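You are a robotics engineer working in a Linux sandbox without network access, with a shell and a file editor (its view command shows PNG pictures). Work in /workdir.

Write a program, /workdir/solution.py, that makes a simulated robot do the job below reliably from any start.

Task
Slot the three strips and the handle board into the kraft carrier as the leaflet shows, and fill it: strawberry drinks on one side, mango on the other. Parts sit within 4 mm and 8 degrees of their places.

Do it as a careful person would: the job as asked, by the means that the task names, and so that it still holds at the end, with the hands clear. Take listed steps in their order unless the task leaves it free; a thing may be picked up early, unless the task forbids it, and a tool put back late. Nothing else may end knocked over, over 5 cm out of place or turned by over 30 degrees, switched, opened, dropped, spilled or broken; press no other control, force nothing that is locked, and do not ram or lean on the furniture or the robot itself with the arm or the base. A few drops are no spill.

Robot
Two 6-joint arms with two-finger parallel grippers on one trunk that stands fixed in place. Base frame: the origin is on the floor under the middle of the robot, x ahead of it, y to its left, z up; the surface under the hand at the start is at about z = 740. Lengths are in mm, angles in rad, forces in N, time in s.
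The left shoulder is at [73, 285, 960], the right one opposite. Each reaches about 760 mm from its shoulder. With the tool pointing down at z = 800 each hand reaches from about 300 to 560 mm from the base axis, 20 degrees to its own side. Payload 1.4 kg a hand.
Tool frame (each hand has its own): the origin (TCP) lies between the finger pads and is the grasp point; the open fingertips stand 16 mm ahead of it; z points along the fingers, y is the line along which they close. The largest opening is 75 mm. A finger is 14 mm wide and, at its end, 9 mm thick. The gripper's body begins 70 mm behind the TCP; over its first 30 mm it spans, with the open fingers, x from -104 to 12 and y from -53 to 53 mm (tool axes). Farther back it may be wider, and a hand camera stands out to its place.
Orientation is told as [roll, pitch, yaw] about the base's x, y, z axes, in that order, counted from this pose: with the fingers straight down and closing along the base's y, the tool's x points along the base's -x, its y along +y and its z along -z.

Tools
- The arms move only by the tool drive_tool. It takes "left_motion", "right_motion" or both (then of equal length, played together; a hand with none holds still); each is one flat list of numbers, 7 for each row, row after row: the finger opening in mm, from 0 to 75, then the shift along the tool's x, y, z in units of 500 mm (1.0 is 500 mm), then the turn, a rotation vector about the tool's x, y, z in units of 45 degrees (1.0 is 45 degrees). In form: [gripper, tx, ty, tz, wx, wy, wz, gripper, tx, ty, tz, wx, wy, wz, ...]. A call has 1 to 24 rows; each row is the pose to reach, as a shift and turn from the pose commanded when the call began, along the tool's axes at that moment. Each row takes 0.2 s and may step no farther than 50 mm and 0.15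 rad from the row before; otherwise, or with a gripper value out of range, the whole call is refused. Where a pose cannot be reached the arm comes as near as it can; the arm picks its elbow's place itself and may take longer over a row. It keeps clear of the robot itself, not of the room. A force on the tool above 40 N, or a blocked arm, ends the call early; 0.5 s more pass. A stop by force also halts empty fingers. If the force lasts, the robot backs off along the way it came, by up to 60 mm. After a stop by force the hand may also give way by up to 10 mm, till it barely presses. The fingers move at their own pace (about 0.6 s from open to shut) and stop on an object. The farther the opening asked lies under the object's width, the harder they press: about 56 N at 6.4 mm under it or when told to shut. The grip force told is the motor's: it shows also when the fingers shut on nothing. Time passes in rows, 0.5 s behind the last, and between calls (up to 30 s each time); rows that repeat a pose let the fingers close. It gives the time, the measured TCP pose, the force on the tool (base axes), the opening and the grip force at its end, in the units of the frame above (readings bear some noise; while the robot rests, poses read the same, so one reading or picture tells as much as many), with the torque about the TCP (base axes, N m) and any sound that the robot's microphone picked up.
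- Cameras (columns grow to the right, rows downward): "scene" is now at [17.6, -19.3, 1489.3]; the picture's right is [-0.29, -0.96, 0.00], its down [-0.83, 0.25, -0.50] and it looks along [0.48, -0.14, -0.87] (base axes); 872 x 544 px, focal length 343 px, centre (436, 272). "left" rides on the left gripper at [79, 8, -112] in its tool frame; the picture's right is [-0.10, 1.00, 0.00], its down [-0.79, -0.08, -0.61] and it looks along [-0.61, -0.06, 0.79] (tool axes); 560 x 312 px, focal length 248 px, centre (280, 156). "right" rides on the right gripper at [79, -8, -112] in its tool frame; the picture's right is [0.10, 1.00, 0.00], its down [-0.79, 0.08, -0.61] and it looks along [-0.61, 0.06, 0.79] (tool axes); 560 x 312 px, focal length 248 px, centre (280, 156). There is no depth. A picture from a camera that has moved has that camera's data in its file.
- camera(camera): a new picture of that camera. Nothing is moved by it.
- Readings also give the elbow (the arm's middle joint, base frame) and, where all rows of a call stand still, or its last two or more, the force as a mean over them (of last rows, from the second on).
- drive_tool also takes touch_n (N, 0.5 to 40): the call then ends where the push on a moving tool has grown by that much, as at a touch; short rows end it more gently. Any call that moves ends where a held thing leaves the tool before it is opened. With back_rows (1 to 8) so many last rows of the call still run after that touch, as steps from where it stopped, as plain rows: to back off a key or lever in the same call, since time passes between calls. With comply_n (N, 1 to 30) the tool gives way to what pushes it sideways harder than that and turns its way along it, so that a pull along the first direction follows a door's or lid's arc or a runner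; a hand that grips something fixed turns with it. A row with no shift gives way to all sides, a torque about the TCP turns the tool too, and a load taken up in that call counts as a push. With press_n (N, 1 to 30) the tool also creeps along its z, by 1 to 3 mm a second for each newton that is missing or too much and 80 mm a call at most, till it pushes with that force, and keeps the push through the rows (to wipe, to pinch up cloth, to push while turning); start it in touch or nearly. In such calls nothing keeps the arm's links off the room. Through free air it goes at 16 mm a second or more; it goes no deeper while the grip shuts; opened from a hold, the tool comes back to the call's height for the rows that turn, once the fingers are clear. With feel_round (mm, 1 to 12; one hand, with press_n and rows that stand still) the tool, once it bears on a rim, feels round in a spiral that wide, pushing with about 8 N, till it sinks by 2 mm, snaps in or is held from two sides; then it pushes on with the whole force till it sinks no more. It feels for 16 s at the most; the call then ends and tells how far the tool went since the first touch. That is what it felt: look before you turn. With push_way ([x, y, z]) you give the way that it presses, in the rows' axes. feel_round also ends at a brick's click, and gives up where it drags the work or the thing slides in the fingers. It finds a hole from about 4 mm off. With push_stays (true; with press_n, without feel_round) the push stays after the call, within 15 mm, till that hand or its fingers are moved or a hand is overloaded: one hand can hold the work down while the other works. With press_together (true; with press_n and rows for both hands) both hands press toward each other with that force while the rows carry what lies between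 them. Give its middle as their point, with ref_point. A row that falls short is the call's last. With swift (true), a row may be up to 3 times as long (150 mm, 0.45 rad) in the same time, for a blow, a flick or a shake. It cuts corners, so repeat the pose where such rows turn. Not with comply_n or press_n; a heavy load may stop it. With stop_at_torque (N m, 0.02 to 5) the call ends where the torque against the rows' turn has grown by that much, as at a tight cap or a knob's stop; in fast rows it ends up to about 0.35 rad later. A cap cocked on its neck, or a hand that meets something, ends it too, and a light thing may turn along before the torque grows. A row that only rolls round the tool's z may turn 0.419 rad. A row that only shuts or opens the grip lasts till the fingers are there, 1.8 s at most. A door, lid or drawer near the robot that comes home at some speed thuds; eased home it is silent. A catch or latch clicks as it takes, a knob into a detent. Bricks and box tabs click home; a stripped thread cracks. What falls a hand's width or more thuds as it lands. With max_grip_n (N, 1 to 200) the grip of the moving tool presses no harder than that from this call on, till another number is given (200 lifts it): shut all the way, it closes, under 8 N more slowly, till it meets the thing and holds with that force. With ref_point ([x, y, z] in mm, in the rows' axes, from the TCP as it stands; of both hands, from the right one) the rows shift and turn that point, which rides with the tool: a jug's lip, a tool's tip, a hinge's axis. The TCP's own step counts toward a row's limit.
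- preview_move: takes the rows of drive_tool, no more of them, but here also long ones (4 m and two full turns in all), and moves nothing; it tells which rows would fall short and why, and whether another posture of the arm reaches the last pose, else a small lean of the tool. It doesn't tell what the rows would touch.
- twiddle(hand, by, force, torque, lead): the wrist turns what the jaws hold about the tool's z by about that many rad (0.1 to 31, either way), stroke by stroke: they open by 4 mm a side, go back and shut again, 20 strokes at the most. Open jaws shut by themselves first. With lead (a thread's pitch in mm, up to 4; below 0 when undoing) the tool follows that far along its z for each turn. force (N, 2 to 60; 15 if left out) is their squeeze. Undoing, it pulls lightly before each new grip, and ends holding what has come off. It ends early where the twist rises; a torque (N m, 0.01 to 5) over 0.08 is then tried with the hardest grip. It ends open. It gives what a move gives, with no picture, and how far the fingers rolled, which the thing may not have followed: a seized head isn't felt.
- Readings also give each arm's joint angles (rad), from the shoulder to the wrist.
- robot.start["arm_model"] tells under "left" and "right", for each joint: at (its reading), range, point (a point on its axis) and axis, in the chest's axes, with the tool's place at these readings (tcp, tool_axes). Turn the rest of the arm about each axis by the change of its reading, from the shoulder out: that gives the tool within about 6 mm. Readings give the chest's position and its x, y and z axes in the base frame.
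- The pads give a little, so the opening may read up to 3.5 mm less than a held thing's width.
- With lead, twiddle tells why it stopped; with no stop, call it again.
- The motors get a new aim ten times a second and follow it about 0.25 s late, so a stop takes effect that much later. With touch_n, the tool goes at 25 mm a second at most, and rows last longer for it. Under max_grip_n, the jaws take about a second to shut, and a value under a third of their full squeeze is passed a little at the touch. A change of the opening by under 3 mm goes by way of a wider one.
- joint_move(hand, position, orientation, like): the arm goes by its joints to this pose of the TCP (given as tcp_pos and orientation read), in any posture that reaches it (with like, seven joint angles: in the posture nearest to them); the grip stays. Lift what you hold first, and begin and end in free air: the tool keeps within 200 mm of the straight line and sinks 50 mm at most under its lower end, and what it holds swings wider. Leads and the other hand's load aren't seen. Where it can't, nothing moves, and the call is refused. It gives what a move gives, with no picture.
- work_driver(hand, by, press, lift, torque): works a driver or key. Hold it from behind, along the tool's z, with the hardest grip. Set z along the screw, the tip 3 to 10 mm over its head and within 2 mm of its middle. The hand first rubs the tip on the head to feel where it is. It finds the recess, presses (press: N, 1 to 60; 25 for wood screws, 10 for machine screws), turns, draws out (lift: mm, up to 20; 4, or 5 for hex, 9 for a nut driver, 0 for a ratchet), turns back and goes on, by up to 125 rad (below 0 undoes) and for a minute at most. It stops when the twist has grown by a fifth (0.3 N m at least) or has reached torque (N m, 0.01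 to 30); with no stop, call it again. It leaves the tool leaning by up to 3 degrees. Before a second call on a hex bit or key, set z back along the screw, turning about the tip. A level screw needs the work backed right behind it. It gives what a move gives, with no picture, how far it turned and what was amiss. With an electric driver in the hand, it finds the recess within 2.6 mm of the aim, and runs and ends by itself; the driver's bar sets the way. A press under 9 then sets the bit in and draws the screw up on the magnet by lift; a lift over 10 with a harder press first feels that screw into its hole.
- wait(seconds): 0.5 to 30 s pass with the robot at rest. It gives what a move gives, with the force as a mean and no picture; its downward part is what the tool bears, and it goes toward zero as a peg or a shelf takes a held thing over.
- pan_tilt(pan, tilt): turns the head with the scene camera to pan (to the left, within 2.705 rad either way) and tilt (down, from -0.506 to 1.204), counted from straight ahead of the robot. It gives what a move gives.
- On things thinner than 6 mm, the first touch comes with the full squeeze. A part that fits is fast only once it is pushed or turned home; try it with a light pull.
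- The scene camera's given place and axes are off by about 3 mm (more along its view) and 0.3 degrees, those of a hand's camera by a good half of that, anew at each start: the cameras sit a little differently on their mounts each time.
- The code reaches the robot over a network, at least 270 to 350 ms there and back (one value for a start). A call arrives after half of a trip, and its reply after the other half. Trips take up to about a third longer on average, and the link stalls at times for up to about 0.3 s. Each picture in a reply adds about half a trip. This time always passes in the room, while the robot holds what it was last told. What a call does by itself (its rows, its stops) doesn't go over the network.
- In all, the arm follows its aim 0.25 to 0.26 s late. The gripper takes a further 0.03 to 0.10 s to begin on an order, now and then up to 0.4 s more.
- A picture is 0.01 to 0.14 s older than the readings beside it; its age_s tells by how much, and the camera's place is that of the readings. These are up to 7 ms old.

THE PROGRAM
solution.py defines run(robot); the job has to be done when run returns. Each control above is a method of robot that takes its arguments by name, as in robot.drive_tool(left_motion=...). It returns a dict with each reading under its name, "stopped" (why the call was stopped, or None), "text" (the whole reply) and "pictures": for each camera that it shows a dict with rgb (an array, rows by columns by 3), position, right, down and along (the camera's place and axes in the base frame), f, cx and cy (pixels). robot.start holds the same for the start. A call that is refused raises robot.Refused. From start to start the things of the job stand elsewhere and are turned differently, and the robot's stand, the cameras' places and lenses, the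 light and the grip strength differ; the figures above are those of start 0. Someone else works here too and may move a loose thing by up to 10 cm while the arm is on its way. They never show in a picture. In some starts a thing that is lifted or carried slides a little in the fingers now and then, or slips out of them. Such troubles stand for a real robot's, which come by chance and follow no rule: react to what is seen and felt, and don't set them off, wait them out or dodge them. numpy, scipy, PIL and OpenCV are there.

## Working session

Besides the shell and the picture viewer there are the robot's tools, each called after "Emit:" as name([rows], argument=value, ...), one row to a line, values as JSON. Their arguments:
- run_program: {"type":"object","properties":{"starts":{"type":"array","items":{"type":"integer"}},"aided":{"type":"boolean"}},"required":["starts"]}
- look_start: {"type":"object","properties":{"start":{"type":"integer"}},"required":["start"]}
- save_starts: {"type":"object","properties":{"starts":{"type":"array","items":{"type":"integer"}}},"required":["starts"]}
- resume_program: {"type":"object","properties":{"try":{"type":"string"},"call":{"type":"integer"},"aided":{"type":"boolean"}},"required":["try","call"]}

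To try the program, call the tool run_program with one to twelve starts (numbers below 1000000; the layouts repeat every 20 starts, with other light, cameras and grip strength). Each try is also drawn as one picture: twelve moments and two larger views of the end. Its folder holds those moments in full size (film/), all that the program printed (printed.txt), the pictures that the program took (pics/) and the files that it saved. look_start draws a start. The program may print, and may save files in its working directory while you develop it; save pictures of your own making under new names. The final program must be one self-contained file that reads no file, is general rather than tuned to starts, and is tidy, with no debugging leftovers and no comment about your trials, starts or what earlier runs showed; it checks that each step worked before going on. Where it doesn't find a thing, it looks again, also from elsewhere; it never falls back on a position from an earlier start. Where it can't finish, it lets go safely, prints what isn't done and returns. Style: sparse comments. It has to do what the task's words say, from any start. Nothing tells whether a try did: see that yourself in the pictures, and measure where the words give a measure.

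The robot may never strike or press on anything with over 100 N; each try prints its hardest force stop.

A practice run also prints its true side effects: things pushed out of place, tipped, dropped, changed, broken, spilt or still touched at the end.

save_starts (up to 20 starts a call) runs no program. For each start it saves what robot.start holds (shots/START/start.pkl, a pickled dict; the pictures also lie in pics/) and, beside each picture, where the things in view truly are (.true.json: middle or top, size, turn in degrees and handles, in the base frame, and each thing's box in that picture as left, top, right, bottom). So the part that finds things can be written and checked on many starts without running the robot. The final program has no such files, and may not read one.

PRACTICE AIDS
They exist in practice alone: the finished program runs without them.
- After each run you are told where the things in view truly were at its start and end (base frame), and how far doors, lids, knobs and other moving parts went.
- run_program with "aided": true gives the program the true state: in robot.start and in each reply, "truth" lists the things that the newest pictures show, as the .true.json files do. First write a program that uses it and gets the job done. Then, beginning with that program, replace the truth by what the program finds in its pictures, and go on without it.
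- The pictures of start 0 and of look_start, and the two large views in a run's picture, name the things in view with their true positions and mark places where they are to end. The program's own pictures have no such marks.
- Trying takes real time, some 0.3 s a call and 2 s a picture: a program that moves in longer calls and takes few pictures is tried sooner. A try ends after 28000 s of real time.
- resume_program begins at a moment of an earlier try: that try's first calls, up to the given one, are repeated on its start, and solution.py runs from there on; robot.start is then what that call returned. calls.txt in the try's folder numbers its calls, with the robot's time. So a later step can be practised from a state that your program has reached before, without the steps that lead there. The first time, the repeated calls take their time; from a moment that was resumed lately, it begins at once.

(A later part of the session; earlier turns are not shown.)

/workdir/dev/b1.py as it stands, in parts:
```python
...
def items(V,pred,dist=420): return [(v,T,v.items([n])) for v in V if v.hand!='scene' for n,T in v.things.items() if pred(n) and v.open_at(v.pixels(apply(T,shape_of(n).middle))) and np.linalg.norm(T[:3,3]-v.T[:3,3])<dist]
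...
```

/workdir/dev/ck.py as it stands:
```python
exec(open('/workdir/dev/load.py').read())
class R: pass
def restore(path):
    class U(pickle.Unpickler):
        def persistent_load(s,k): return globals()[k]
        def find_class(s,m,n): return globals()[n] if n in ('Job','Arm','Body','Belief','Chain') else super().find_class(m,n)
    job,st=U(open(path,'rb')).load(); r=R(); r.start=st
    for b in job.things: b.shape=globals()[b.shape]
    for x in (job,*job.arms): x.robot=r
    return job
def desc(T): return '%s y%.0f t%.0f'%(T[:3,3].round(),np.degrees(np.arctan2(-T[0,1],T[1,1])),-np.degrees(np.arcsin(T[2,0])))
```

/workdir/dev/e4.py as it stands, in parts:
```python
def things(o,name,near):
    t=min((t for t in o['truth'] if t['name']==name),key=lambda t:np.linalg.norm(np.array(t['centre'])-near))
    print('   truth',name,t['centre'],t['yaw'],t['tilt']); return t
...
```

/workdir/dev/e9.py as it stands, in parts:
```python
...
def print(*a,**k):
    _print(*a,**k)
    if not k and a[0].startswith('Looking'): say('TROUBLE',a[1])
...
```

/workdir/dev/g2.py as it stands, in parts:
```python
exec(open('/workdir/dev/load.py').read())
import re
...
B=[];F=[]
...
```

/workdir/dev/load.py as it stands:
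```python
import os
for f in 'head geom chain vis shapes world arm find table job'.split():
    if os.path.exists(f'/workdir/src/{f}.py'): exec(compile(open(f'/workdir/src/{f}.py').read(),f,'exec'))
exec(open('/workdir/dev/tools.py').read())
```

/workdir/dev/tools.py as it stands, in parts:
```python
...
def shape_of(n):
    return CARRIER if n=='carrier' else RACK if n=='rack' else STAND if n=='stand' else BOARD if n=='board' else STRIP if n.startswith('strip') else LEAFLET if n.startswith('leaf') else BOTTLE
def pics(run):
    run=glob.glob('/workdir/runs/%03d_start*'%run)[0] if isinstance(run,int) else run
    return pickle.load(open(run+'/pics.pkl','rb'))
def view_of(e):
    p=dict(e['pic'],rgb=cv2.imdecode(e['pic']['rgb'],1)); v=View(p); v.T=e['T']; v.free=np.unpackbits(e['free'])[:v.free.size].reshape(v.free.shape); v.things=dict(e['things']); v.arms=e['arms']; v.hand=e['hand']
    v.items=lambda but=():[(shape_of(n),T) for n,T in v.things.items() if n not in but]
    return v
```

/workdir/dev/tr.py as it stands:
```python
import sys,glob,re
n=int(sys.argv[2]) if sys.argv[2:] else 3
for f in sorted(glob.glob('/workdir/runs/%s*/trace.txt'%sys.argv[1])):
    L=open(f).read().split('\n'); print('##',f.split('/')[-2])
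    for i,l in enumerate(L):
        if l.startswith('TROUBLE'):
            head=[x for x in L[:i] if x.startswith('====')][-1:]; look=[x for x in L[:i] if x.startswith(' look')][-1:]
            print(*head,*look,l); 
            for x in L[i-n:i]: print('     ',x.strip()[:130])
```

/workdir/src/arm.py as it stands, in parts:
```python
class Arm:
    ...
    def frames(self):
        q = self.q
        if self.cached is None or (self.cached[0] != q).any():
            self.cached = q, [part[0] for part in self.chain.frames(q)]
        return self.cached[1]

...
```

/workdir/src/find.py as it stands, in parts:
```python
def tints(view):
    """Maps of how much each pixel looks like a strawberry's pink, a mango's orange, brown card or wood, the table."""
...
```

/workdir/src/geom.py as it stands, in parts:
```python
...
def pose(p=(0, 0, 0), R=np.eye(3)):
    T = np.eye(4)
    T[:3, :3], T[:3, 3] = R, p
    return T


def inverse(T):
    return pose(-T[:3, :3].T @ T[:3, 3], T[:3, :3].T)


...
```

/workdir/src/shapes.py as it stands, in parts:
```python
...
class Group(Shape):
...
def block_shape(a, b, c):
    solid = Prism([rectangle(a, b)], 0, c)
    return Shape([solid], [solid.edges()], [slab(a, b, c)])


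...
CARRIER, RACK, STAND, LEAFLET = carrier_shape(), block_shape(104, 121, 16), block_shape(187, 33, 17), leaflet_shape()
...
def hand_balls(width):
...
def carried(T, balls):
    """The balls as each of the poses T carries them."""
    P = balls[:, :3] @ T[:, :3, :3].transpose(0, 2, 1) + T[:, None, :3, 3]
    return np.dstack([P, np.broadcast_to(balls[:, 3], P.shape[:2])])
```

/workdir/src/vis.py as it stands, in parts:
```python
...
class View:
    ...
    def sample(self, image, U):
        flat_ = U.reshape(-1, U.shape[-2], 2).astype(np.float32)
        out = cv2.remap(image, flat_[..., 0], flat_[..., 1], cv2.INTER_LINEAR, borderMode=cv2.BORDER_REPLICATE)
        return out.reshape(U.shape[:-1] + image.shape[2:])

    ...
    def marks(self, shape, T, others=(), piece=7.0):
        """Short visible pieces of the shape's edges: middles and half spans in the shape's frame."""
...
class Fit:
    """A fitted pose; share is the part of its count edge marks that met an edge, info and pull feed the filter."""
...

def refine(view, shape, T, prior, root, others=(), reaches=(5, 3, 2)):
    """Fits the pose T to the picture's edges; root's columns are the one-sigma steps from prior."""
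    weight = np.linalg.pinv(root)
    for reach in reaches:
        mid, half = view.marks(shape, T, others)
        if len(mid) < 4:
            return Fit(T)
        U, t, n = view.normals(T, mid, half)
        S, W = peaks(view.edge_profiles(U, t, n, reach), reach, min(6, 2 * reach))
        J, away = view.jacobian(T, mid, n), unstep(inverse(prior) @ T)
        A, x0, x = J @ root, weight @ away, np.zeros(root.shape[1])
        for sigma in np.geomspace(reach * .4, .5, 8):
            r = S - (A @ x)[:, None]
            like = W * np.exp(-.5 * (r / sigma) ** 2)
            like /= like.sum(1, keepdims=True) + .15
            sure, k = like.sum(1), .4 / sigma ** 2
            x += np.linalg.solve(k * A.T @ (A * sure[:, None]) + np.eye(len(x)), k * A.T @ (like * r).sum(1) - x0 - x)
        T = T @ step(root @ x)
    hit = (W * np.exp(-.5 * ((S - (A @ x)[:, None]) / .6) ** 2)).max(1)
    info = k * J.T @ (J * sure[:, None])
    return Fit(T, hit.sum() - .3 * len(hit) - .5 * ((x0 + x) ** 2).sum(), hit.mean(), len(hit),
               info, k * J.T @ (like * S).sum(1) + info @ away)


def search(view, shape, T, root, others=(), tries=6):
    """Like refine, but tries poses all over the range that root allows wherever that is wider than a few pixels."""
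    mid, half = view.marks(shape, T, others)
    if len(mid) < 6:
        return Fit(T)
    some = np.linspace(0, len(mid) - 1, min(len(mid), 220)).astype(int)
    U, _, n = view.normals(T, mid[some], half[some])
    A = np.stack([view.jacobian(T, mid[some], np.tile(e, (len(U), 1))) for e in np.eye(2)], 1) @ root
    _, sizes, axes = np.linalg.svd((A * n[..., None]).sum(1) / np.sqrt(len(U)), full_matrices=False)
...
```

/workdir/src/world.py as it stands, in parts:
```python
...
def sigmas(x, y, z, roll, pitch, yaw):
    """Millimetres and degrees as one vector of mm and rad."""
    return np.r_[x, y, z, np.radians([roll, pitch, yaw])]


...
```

View /workdir/tmp/a.png

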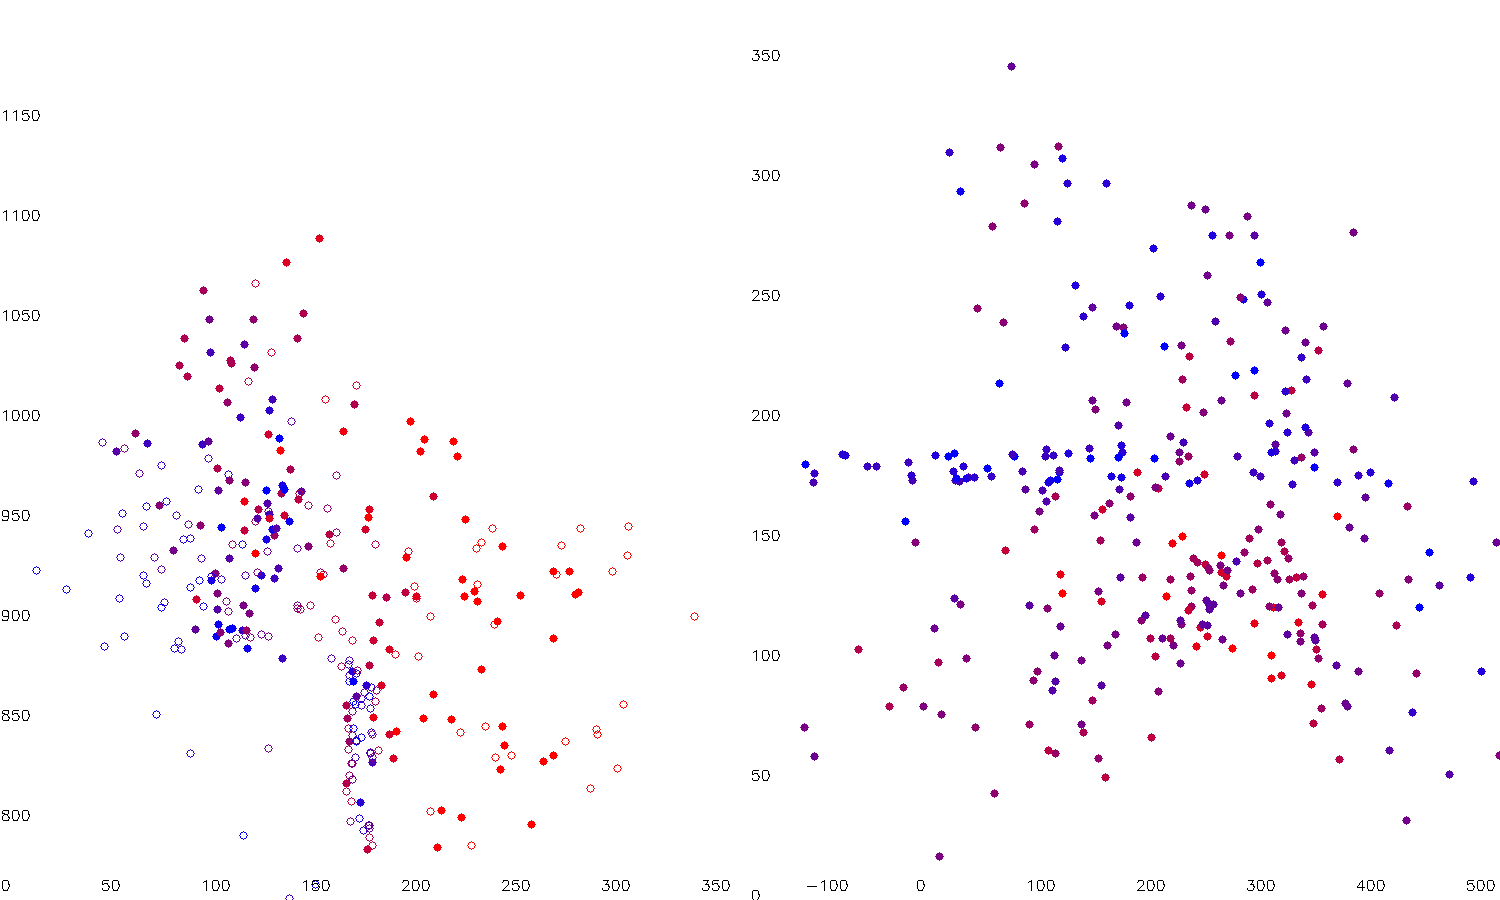

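```bash
cd /workdir; cat > dev/g3.py <<'EOF'
__name__='x'
exec(open('/workdir/dev/g2.py').read())
from scipy.optimize import least_squares
def data(L):
    Ts=[];Ps=[];S=[]
    for h,T,q,*_ in L:
        arm=job.arms[h=='right']; t,p,_=arm.chain.frames(q); Ts.append(t[0]); Ps.append(p[0]); S.append(arm.side)
    return np.array(Ts),np.array(Ps),np.array(S)
DB,DF=data(B),data(F)
hb=hand_balls(75); fing=hb[:-20:3]; body=hb[-20:-4]
def sd(d): return np.linalg.norm(np.maximum(d,0),axis=-1)+np.minimum(d.max(-1),0)
def dist(D,x,full=False):
    T,P,S=D
    x0,z0,y0,R,zt,mb,r2,r1=x[:8]
    cams=x[8:].reshape(-1,4)
    balls=np.vstack([fing,body+(0,0,0,mb),cams])
    C=carried(T,balls); p=C[...,:3]; r=C[...,3]
    box=sd(np.stack([p[...,0]-x0,p[...,2]-z0,np.abs(p[...,1])-y0],-1))-r
    cyl=sd(np.stack([np.linalg.norm(p[...,:2]-P[:,None,0,:2],axis=-1)-R,p[...,2]-zt],-1))-r
    a,b=P[:,None,1],P[:,None,2]; t=np.clip(((p-a)*(b-a)).sum(-1)/((b-a)**2).sum(-1),0,1); up=np.linalg.norm(p-a-t[...,None]*(b-a),axis=-1)-r2-r
    sh=np.linalg.norm(p-a,axis=-1)-r1-r
    A=np.stack([box,cyl,up,sh],-1)
    return A if full else A.min((1,2))
x=np.r_[160,858,400,50,920,0,35,50, 85,0,-120,25, 55,0,-125,25, -44,0,-125,42, 70,0,-160,20]
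best=None
rng=np.random.default_rng(0)
for W in (0,42,75):
  hb=hand_balls(W); fing=hb[:-20:3]
  for it in range(4):
    x1=x+rng.normal(size=len(x))*6*(it>0)
    res=least_squares(lambda v:np.r_[dist(DB,v),np.minimum(dist(DF,v),0),(v-x)*.05],x1,loss='cauchy',f_scale=3)
    print(W,round(res.cost),end='; '); 
    if best is None or res.cost<best.cost: best=res; bw=W
hb=hand_balls(bw); fing=hb[:-20:3]
v=best.x; print(v[:8].round()); print(v[8:].reshape(-1,4).round())
d=dist(DB,v); print(np.percentile(d,[0,5,25,50,75,95,100])); print(np.sort(dist(DF,v))[:8])
A=dist(DB,v,True); import collections
kinds=['f']*len(fing)+['b']*len(body)+['c%d'%i for i in range(4)]
print(collections.Counter((kinds[i],'box cyl up sh'.split()[j]) for i,j in (np.unravel_index(a.argmin(),a.shape) for a in A)))
for i in np.argsort(-np.abs(d))[:14]:
    T=DB[0][i]; a=A[i]; k=np.unravel_index(a.argmin(),a.shape); print('%.0f'%d[i],kinds[k[0]],k[1],T[:3,3].round(),'y%.0f t%.0f'%(np.degrees(np.arctan2(-T[0,1],T[1,1])),-np.degrees(np.arcsin(T[2,0]))),B[i][2].round(1))
EOF
python dev/g3.py
```

```text
306 144 [ 4.  6.  9. 10. 13.]
0 2287; 0 2266; 0 2249; 0 2340; 42 1371; 42 1553; 42 1753; 42 1451; 75 910; 75 942; 75 935; 75 842; [169. 863. 438.  54. 913. -13.  45.  54.]
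[[  85.   -7. -121.   11.]
 [  50.   32. -161.  -19.]
 [ -64.  -30. -130.   35.]
 [  64.  -25. -148.  -11.]]
[-21.3   -4.69  -1.73   0.09   1.93   8.4   44.2 ]
[-10.89  -0.79  -0.76  -0.72  -0.16  -0.14   0.21   0.51]
Counter({('f', 'box'): 152, ('c0', 'box'): 56, ('c0', 'sh'): 37, ('f', 'sh'): 22, ('c1', 'sh'): 8, ('c0', 'cyl'): 8, ('c0', 'up'): 6, ('c1', 'box'): 5, ('b', 'sh'): 5, ('c3', 'sh'): 3, ('c3', 'box'): 2, ('c2', 'sh'): 1, ('c2', 'box'): 1})
44 c0 0 [166.  31. 929.] y4 t59 [1.6 0.1 2.1 1.1 2.6 1.8]
-21 c0 0 [303.  -1. 797.] y-3 t69 [ 1.2  0.6  2.4 -0.4  2.7  0.9]
-18 c0 3 [201. 182. 922.] y-60 t45 [ 0.4 -0.9  2.7  0.7  1.1 -0.5]
13 c0 0 [267. 243. 847.] y57 t53 [0.8 0.1 2.5 0.9 2.5 1.9]
13 c0 0 [287. 268. 862.] y48 t57 [ 0.7 -0.1  2.6  0.5  2.6  1.4]
13 c0 0 [252. 424. 898.] y63 t66 [-0.  -0.7  2.9  0.1  2.5  0.6]
12 f 0 [132. 468. 843.] y88 t20 [-1.1 -0.4  2.7  0.5  1.7  0.4]
12 f 0 [ 217. -465.  806.] y-130 t6 [-0.9  0.1  2.4  0.6  1.7  1.3]
12 f 0 [258. 314. 803.] y62 t45 [ 0.4 -0.1  2.8  0.3  2.4  1.4]
11 f 3 [ 170. -218.  918.] y-68 t6 [ 0.5 -0.6  2.5  1.2  1.7  1.6]
11 c0 0 [292. 239. 805.] y45 t47 [ 0.6 -0.   2.8  0.1  2.4  1.3]
11 c0 1 [ 262. -239.  870.] y1 t48 [ 0.5 -0.8  2.9  0.2  1.9  0.3]
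10 c0 0 [250. 277. 896.] y27 t60 [ 0.8 -0.8  2.9  0.6  2.5  1. ]
10 c1 3 [ 223. -400.  945.] y-2 t73 [-1.4 -1.   2.8  0.7  0.4 -0.9]
```

```bash
cd /workdir; cat dev/q3.py; cat dev/q2.py | head -20; ls runs
```

```text
exec(open('/workdir/dev/ck.py').read())
import re
np.set_printoptions(precision=1)
for run in sys.argv[1:]:
  for d in sorted(glob.glob('/workdir/runs/%s*'%run)):
    S=sorted(glob.glob(d+'/state*.pkl'),key=lambda s:int(re.findall(r'state(\d+)',s)[0])); txt=open(d+'/trace.txt').read()
    for s in S:
        try: j=restore(s)
        except Exception as e: continue
        for a in j.arms:
            if a.load and a.load.shape is BOTTLE:
                seat=j.plan_seat(a)
                if seat is None or abs(seat[0,3])>30: continue
                T=j.aim(a.load,seat,0); B=inverse(j.board.T)@T; n=re.findall(r'state(\d+)',s)[0]
                part=txt.split('CHECKPOINT %s '%n)[1].split('CHECKPOINT')[0]
                offs=re.findall(r'err \[(.*?)\].*?F \[(.*?)\].*\n   off \[\S+ \S+ (\S+)',part)
                if not offs: continue
                edge=apply(inverse(B),np.c_[np.linspace(-52,52,209),np.full(209,np.sign(B[1,3])*1.25),np.full(209,108)])
                k=np.abs(np.abs(edge[:,1])-14).argsort()[:6]; k=k[np.argmax(edge[k,0])]
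                print(d[-10:],n,a.hand[0],seat[:2,3],desc(T)[-10:],'clear',j.clearance(a,a.solve(T)[0],24,but=[a.load])[0,0].round(1),'edge',edge[k],'z',offs[-1][2],'F',offs[-1][1])
exec(open('/workdir/dev/ck.py').read())
import re
apart=lambda a,b:(np.linalg.norm(a[:,None,:3]-b[None,:,:3],axis=-1)-a[:,None,3]-b[None,:,3])
for run in sys.argv[1:]:
  for d in sorted(glob.glob('/workdir/runs/%s*'%run)):
    if not glob.glob(d+'/state*.pkl'): continue
    j=restore(sorted(glob.glob(d+'/state*.pkl'))[0]); J=pickle.load(open(d+'/joints.pkl','rb')); A=dict(zip(('left','right'),j.arms))
    bad={int(m) for m in re.findall(r'!! (\d+) .*other arm',open(d+'/trace.txt').read())}
    cur={}; ok=[]
    for e in J:
        cur[e['hand']]=e
        if len(cur)<2: continue
        for a in j.arms: a.width=40
        D=apart(*[A[h].bulk(cur[h]['read1'])[0][3:] for h in A]); Dt=apart(*[A[h].bulk(cur[h]['q1'])[0][3:] for h in A])
        if e['call'] in bad: print(d[-10:],e['call'],e['hand'],'read %.0f true %.0f'%(D.min(),Dt.min()),np.array(np.unravel_index(D.argmin(),D.shape))+3)
        else: ok.append((round(D.min()),tuple(np.array(np.unravel_index(D.argmin(),D.shape))+3)))
    print(d[-10:],'closest ok',[(a,int(b[0]),int(b[1])) for a,b in sorted(set(ok))[:4]])
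002_start19
003_start19
004_start1
005_start1
006_start1
007_start1
008_start1
009_start0
009_start1
009_start2
009_start3
009_start4
009_start5
009_start6
009_start7
009_start8
009_start9
010_start1
011_start1
012_start1
013_start0
013_start2
013_start3
013_start4
013_start5
013_start6
014_start0
014_start2
014_start4
014_start6
015_start0
015_start4
015_start6
015_start7
015_start8
015_start9
016_start6
017_start6
019_start19
020_start10
020_start12
020_start15
020_start8
021_start12
```

```bash
cd /workdir; cat > dev/g5.py <<'EOF'
exec(open('/workdir/dev/load.py').read())
import re
src=open('/workdir/src/vis.py').read()
code=src[src.index('def refine'):src.index('def search')].replace("    return Fit(T, hit.sum()","    refine.last=(hit,U,n); return Fit(T, hit.sum()")
exec(code)
PLATE=block_shape(238,876,858); 
def shares(v,f):
    if f.count<12: return None
    hit,U,n=f.last; b=v.tint
    side=np.minimum(*[v.sample(b,(U+s*n)[None])[0] for s in (-2.5,2.5)])
    out=[hit.mean()]
    for k in (.6,.8): out.append(hit.sum()/(hit+(1-hit)*(1-k*side)).sum())
    w=1-.75*side; out.append((hit*w).sum()/w.sum())
    w=1-.9*side; out.append((hit*w).sum()/w.sum())
    return out+[f.count,side.mean()]
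_r=refine
def refine(*a,**k):
    f=_r(*a,**k); f.last=refine.last if f.count else None; return f
rng=np.random.default_rng(0); R=[]
for run in ['020_start10','020_start8','020_start15','019_start19','015_start4','015_start7']:
    P=pics('/workdir/runs/'+run)
    for i,e in enumerate(P):
        if e['hand']=='scene' or i%3: continue
        v=view_of(e); v.tint=tints(v)['brown']; C=v.things['carrier']
        inside=[n for n,T in v.things.items() if n!='carrier' and not n.startswith('leaf') and (np.abs((inverse(C)@T)[:3,3]-(0,0,4))<(80,30,4)).all()]
        G=Group([(CARRIER,np.eye(4))]+[(shape_of(n),inverse(C)@v.things[n]) for n in inside]); others=v.items(['carrier']+inside)+[(PLATE,pose(X*37))]
        if len(v.marks(G,C,others)[0])<35: continue
        tight=np.diag(sigmas(1,1,.5,.2,.2,.4)); 
        t=shares(v,search(v,G,C,tight,others))
        a=rng.uniform(0,7); W=pose(rng.uniform(15,80)*np.array([np.cos(a),np.sin(a),0]))@C
        w=shares(v,search(v,G,W,tight,others))
        R.append((run,i,len(inside),t,w))
pickle.dump(R,open('tmp/g5.pkl','wb'))
T=np.array([r[3] for r in R if r[3]]); W=np.array([r[4] for r in R if r[4]])
print(len(T),len(W))
for k in range(5): print(k,np.percentile(T[:,k],[0,1,5,25,50]),np.percentile(W[:,k],[50,75,95,99,100]))
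for r in sorted([r for r in R if r[3]],key=lambda r:r[3][3])[:8]: print(r[:3],np.array(r[3]))
for r in sorted([r for r in R if r[4]],key=lambda r:-r[4][3])[:8]: print(r[:3],np.array(r[4]))
EOF
time python dev/g5.py
```

```text
193 191
0 [0.48 0.5  0.58 0.65 0.71] [0.18 0.22 0.31 0.43 0.83]
1 [0.54 0.6  0.68 0.76 0.81] [0.25 0.3  0.45 0.6  0.89]
2 [0.57 0.65 0.72 0.81 0.86] [0.29 0.37 0.55 0.73 0.91]
3 [0.48 0.5  0.61 0.68 0.73] [0.17 0.22 0.32 0.46 0.72]
4 [0.47 0.51 0.61 0.69 0.75] [0.17 0.21 0.34 0.51 0.72]
('020_start10', 141, 7) [  0.5    0.6    0.65   0.48   0.47 338.     0.6 ]
('020_start15', 81, 8) [  0.49   0.54   0.57   0.49   0.49 292.     0.32]
('020_start10', 138, 7) [  0.48   0.6    0.65   0.5    0.51 113.     0.59]
('020_start10', 132, 7) [  0.51   0.65   0.71   0.55   0.56 119.     0.66]
('020_start15', 105, 11) [  0.56   0.65   0.68   0.57   0.57 662.     0.5 ]
('020_start15', 84, 8) [  0.6    0.63   0.64   0.58   0.57 428.     0.27]
('019_start19', 105, 11) [ 0.7   0.76  0.79  0.58  0.52 67.    0.7 ]
('020_start10', 162, 7) [  0.6    0.69   0.73   0.59   0.58 427.     0.57]
('015_start4', 90, 4) [ 0.83  0.89  0.91  0.72  0.6  23.    0.91]
('019_start19', 9, 0) [ 0.6   0.73  0.79  0.68  0.72 97.    0.58]
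('019_start19', 27, 2) [  0.41   0.58   0.68   0.44   0.45 115.     0.81]
('020_start10', 57, 1) [  0.28   0.47   0.61   0.4    0.5  144.     0.86]
('015_start4', 54, 2) [  0.41   0.5    0.54   0.37   0.36 164.     0.56]
('015_start4', 36, 1) [  0.31   0.46   0.55   0.35   0.38 147.     0.77]
('020_start10', 6, 0) [  0.33   0.45   0.52   0.34   0.35 221.     0.68]
('020_start8', 24, 2) [  0.29   0.43   0.51   0.34   0.37 220.     0.71]
real	0m42.356s
user	0m38.217s
sys	0m3.703s
```

```bash
cd /workdir; cat > dev/mv.py <<'EOF'
exec(open('/workdir/dev/load.py').read())
for d in sorted(glob.glob('/workdir/runs/%s*'%sys.argv[1])):
    P=pics(d); last={}; L=open(d+'/trace.txt').read().split('\n'); print('##',d[-11:])
    if len(sys.argv)>2: print(P[1]['truth'][0])
    for i,e in enumerate(P):
        seen={}
        for t in e['truth'] or []:
            k=t.get('id',t['name']); seen.setdefault(k,[]).append(np.r_[t['centre'][:2],t['foot_top_z'][0]])
        for k,v in seen.items():
            if k in last and ('drink' in k or 'carrier' in k):
                for p in v:
                    dd=np.linalg.norm(np.array(last[k])-p,axis=1).min()
                    if dd>4 and p[2]<742:
                        j=[n for n,l in enumerate(L) if l.startswith(' look %d '%i)][0]
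                        print(i,k,'%.0f mm'%dd,p.round(),[x for x in L[:j] if x.startswith('====')][-1:])
                        last[k].append(p)
            else: last[k]=v
EOF
python dev/mv.py 020
```

```text
## 020_start10
34 kraft drinks carrier 4 mm [313. -89. 740.] ['==== INSERT strip0 left [-43.   0.   4.]']
46 kraft drinks carrier 6 mm [308. -83. 740.] ['==== INSERT strip1 left [0. 0. 4.]']Traceback (most recent call last):
  File "/workdir/dev/mv.py", line 8, in <module>
    k=t.get('id',t['name']); seen.setdefault(k,[]).append(np.r_[t['centre'][:2],t['foot_top_z'][0]])
                                                                                ~^^^^^^^^^^^^^^
KeyError: 'foot_top_z'
```

```bash
cd /workdir; python - <<'EOF'
s=open('dev/mv.py').read()
s=s.replace("k=t.get('id',t['name']); seen","k=t['name']\n            if 'foot_top_z' in t: seen")
open('dev/mv.py','w').write(s)
EOF
python dev/mv.py 020; sed -n '/INSERT strip0/,/INSERT strip1/p' runs/020_start12/trace.txt | head -40 | cut -c1-150
```

```text
## 020_start10
34 kraft drinks carrier 4 mm [313. -89. 740.] ['==== INSERT strip0 left [-43.   0.   4.]']
46 kraft drinks carrier 6 mm [308. -83. 740.] ['==== INSERT strip1 left [0. 0. 4.]']
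## 020_start12
49 kraft drinks carrier 8 mm [258. -82. 740.] ['==== INSERT strip2 left [43.  0.  4.]']
60 kraft drinks carrier 4 mm [257. -78. 740.] ['==== INSERT board left [0. 0. 4.]']
## 020_start15
68 strawberry drink 256 mm [346.  -2. 740.] ['==== PICK part5 left [343.4  -8.  740. ]']
## /020_start8
53 kraft drinks carrier 4 mm [438.  14. 740.] ['==== INSERT part4 right [ 65.2 -22.    4. ]']
109 mango drink 201 mm [334.   7. 740.] ['==== PICK part10 left [340.9   4.6 740. ]']
==== INSERT strip0 left [-43.   0.   4.]
 travel left [273.7 -45.2 898.4] yaw 1 tilt 10 miss 1.7
 look 6 left call 23
     locate ok 0.74/876 [-0.47 0.35 -0.21 | -0.1 -0.1 -0.2]
     carrier ok 0.79/143 0.79/144 [-1.09 -0.31 0.22 | -0.0 0.1 -0.2]
     strip0 ok 0.76/51 0.79/52 [0.08 -0.05 -0.04 | -0.0 -0.1 -0.0]
  slide left [273.5 -45.2 850.4] err [-0.7  1.4 -0.6] 0.4° F [0.4, -0.4, 1.0] w 1.0
 travel right [ 178.4 -212.   913. ] yaw 1 tilt 36 miss 1.1
 look 7 right call 27
     locate ok 0.63/693 [-1.13 -1.53 -0.27 | 0.2 -0.0 -0.4]
     carrier FAIL 0.25/186 0.25/186 0.24/187 0.24/188 
TROUBLE a thing is not where it was
  slide left [272.3 -43.9 919.9] err [2.4 2.3 0.1] 0.3° F [-0.2, 0.3, -0.9] w 1.0
 travel left [235. 410. 985.] yaw 23 tilt 6 miss 2.0
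 travel right [ 235. -410.  985.] yaw -23 tilt 6 miss 0.9
 look 8 scene call 33
     carrier ok 0.75/96 [0.12 0.18 -0.19 | 0.0 0.0 0.0]
     rack ok 0.78/63 [0.36 -0.24 -0.02 | 0.0 -0.0 0.0]
     stand ok 0.71/72 [1.37 0.10 0.11 | 0.0 0.0 0.2]
     part4 ok 0.77/54 [0.03 0.03 0.04 | -0.0 -0.0 0.0]
     part5 ok 0.74/54 [-0.01 0.03 0.08 | -0.0 -0.0 0.0]
     part6 ok 0.85/42 [-0.18 0.00 -0.03 | -0.0 0.0 0.0]
     part7 ok 0.77/45 [-0.03 -0.02 0.01 | -0.0 -0.0 -0.0]
     part8 ok 0.80/45 [-0.07 0.03 0.03 | -0.0 -0.0 -0.0]
     part9 ok 0.79/46 [0.03 0.05 0.03 | -0.0 -0.0 0.0]
     part10 ok 0.76/45 [-0.03 0.00 0.05 | -0.0 -0.0 0.0]
     part11 ok 0.75/39 [-0.02 0.02 0.02 | 0.0 -0.0 -0.0]
CHECKPOINT 33 time None cpu 23
==== INSERT strip0 left [-43.   0.   4.]
 travel left [273.1 -45.3 898.4] yaw 1 tilt 9 miss 2.0
 look 9 left call 36
     locate ok 0.74/883 [-0.42 0.06 -0.52 | 0.0 -0.2 -0.1]
     carrier ok 0.78/155 0.79/154 [-1.62 0.93 -0.02 | -0.1 0.1 0.2]
     strip0 ok 0.76/51 0.74/52 [0.03 -0.03 -0.04 | -0.0 -0.0 -0.0]
  slide left [273.3 -44.8 850.4] err [ 2.1  0.8 -0.4] 0.3° F [-0.2, -0.2, 0.6] w 1.0
 travel right [ 160.3 -200.1  908.9] yaw 109 tilt 28 miss 2.1
 look 10 right call 40
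     locate ok 0.82/152 [-0.00 0.44 -0.41 | 0.2 -0.0 0.1]
     carrier ok 0.89/116 0.89/116 [-0.49 -0.26 -0.84 | -0.0 0.1 -0.1]
     strip0 ok 0.80/56 [-1.49 0.16 0.23 | 0.0 0.2 -0.1]
```

```bash
cd /workdir; grep -n "TROUBLE\|slipped" runs/01[345]*/trace.txt runs/01[345]*/printed.txt | grep -i slip | cut -c1-120; python dev/tr.py 015_start9 9 | head -24 | cut -c1-150; sed -n '/PICK strip2/,/INSERT strip2/p' runs/020_start15/trace.txt | grep -v "^     part\|leaf" | head -50 | cut -c1-140
```

```text
runs/013_start6/trace.txt:60:TROUBLE a part slipped out of the fingers
runs/015_start9/trace.txt:871:TROUBLE a part slipped out of the fingers
runs/013_start6/printed.txt:2:TROUBLE 17 a part slipped out of the fingers
runs/015_start9/printed.txt:2:TROUBLE 325 a part slipped out of the fingers
## 015_start9
==== INSERT m1 right [21.5 22.   4. ]  look 89 right call 324 TROUBLE a part slipped out of the fingers
      carrier FAIL 0.63/205
      slide right [ 365.9 -254.7  829. ] err [ 0.2 -0.3  0.7] 0.1° F [-0.7, 0.6, 0.1] w 41.8
      jaws right 0 -> 25.1
      slide right [ 364.4 -255.   902.3] err [-1.6 -0.7 -4.2] 0.9° F [-0.4, 0.3, -3.2] w 25.1
      look 89 right call 324
      m1 ok 0.80/57 0.84/56 0.79/57 [0.91 0.62 -0.22 | -0.1 0.4 0.0]
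      CHECKPOINT 324 time None cpu 135
      ==== INSERT m1 right [21.5 22.   4. ]
      !! 325 stopped in row 11 (right hand): the held thing left the tool; the commanded pose is now the measured one []
==== INSERT m1 right [21.5 22.   4. ]  look 91 scene call 332 TROUBLE a mango drink is not to be seen
      slide left [178.3  45.1 970.2] err [-0.6  0.3 -0.1] 0.2° F [0.4, 0.3, -1.4] w 33.8
      jaws right 12.1 -> 11.7
      travel left [235. 410. 985.] yaw 23 tilt 6 miss 1.2
      travel right [ 235. -410.  985.] yaw -23 tilt 6 miss 3.1
      look 91 scene call 332
      carrier ok 0.77/413 [-0.32 1.21 0.16 | 0.0 0.0 -0.1]
      rack ok 0.77/51 [0.01 -0.34 -0.24 | -0.0 -0.0 0.2]
      stand ok 0.88/48 [0.98 -0.38 -0.11 | -0.0 -0.0 0.1]
      CHECKPOINT 332 time None cpu 139
==== INSERT m1 right [21.5 22.   4. ]  look 93 scene call 334 TROUBLE a mango drink is not to be seen
      stand ok 0.88/48 [0.98 -0.38 -0.11 | -0.0 -0.0 0.1]
      CHECKPOINT 332 time None cpu 139
==== PICK strip2 right [359.4  81.9 743.7]
 travel left [235. 410. 985.] yaw 23 tilt 6 miss 1.1
 travel right [360.2  91.7 849.7] yaw 90 tilt 10 miss 2.1
 look 21 right call 73
     locate ok 0.64/276 [-0.35 -1.95 0.33 | 0.3 0.2 0.2]
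     strip2 ok 0.63/52 0.62/53 [-1.52 -1.82 0.60 | 0.0 0.1 -0.2]
     rack ok 0.74/105 0.74/105 [-0.76 0.08 -1.65 | 0.2 0.0 -0.0]
  slide right [359.3  90.8 810.8] err [-1.5  0.1 -1.7] 0.4° F [-0.2, -0.9, 0.3] w 21.9
 look 22 right call 75
     strip2 FAIL 0.49/64 
     rack ok 0.62/123 0.63/125 [-0.54 -0.42 0.33 | 0.1 0.1 0.1]
  slide right [359.2  90.6 794.8] err [-1.9  0.9 -0.1] 0.3° F [0.4, -0.2, 0.7] w 21.9
  slide right [359.2  90.6 794.8] err [ 0.5 -1.6 -1.2] 0.2° F [-1.8, -3.0, 0.5] w 21.9
  slide right [359.2  90.6 794.8] err [-2.2  1.  -0.8] 0.3° F [-3.3, -3.7, 0.0] w 21.9
  slide right [359.2  90.6 794.8] err [ 0.2 -1.5 -3. ] 0.2° F [-0.9, -0.5, 0.0] w 21.9
  jaws right 0 -> 1.4
  slide right [362.3  89.8 867.4] err [1.  0.9 4.1] 0.4° F [-0.9, -0.8, -0.7] w 0.0
TROUBLE a part slipped out of the fingers
  jaws right 12.0 -> 11.8
  slide right [364.2  91.6 908.8] err [-0.8  0.7 -2.1] 0.2° F [-1.5, -3.2, 0.3] w 11.8
 travel right [ 235. -410.  985.] yaw -23 tilt 6 miss 1.7
 look 23 scene call 86
     carrier ok 0.72/148 [-0.35 0.03 -0.11 | 0.0 0.0 0.1]
     rack ok 0.74/51 [0.30 -0.26 -0.12 | 0.0 -0.0 0.0]
     stand ok 0.76/89 [0.76 -0.32 0.19 | 0.0 0.0 0.2]
CHECKPOINT 86 time None cpu 34
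 travel left [318.4 110.3 887.6] yaw 19 tilt 20 miss 1.5
 look 24 left call 88
     locate ok 0.65/237 [0.46 0.04 -0.37 | 0.2 -0.1 0.2]
     rack ok 0.60/43 0.79/39 [-0.57 -0.83 -1.67 | -0.2 0.1 -0.0]
     strip2 ok 0.66/58 0.66/58 [-1.32 3.67 0.61 | -6.3 -0.2 -0.4]
==== PICK strip2 right [359.7  81.3 744.7]
 travel left [235. 410. 985.] yaw 23 tilt 6 miss 1.2
 travel right [365.5  91.1 850.4] yaw 89 tilt 15 miss 3.0
 look 25 right call 92
     locate ok 0.60/274 [0.13 -1.25 0.54 | 0.2 0.1 0.2]
     strip2 ok 0.65/49 0.66/49 [-0.70 -3.12 -0.02 | -0.5 -0.0 0.0]
     rack ok 0.61/112 0.64/111 0.63/98 [-1.13 2.38 -0.92 | 0.0 0.0 0.1]
  slide right [367.3  91.6 812. ] err [-2.   0.1 -0.9] 0.3° F [-0.2, -0.3, 1.0] w 22.0
 look 26 right call 94
     strip2 FAIL 0.52/63 
     rack ok 0.62/136 0.64/135 [-0.03 0.06 -0.48 | -0.1 0.1 0.1]
  slide right [367.4  91.8 796.1] err [-1.8  0.7  0.2] 0.2° F [-0.5, -0.2, 0.8] w 22.0
  slide right [367.4  91.8 796.1] err [ 0.3 -2.1 -2.3] 0.4° F [-1.2, -1.4, 0.5] w 22.0
  slide right [367.4  91.8 796.1] err [-2.1  1.3  0. ] 0.2° F [-0.2, -0.3, -0.1] w 22.0
  slide right [367.4  91.8 796.1] err [ 1.5 -1.1 -0.6] 0.4° F [1.6, 1.4, 0.2] w 22.0
  jaws right 0 -> 1.1
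  slide right [368.4  90.5 870.4] err [0.3 0.5 3.8] 0.5° F [-1.9, -2.5, -0.7] w 1.0
 look 27 right call 101
     strip2 ok 0.77/55 0.77/57 [0.98 -0.21 -0.58 | 0.0 0.1 0.0]
```

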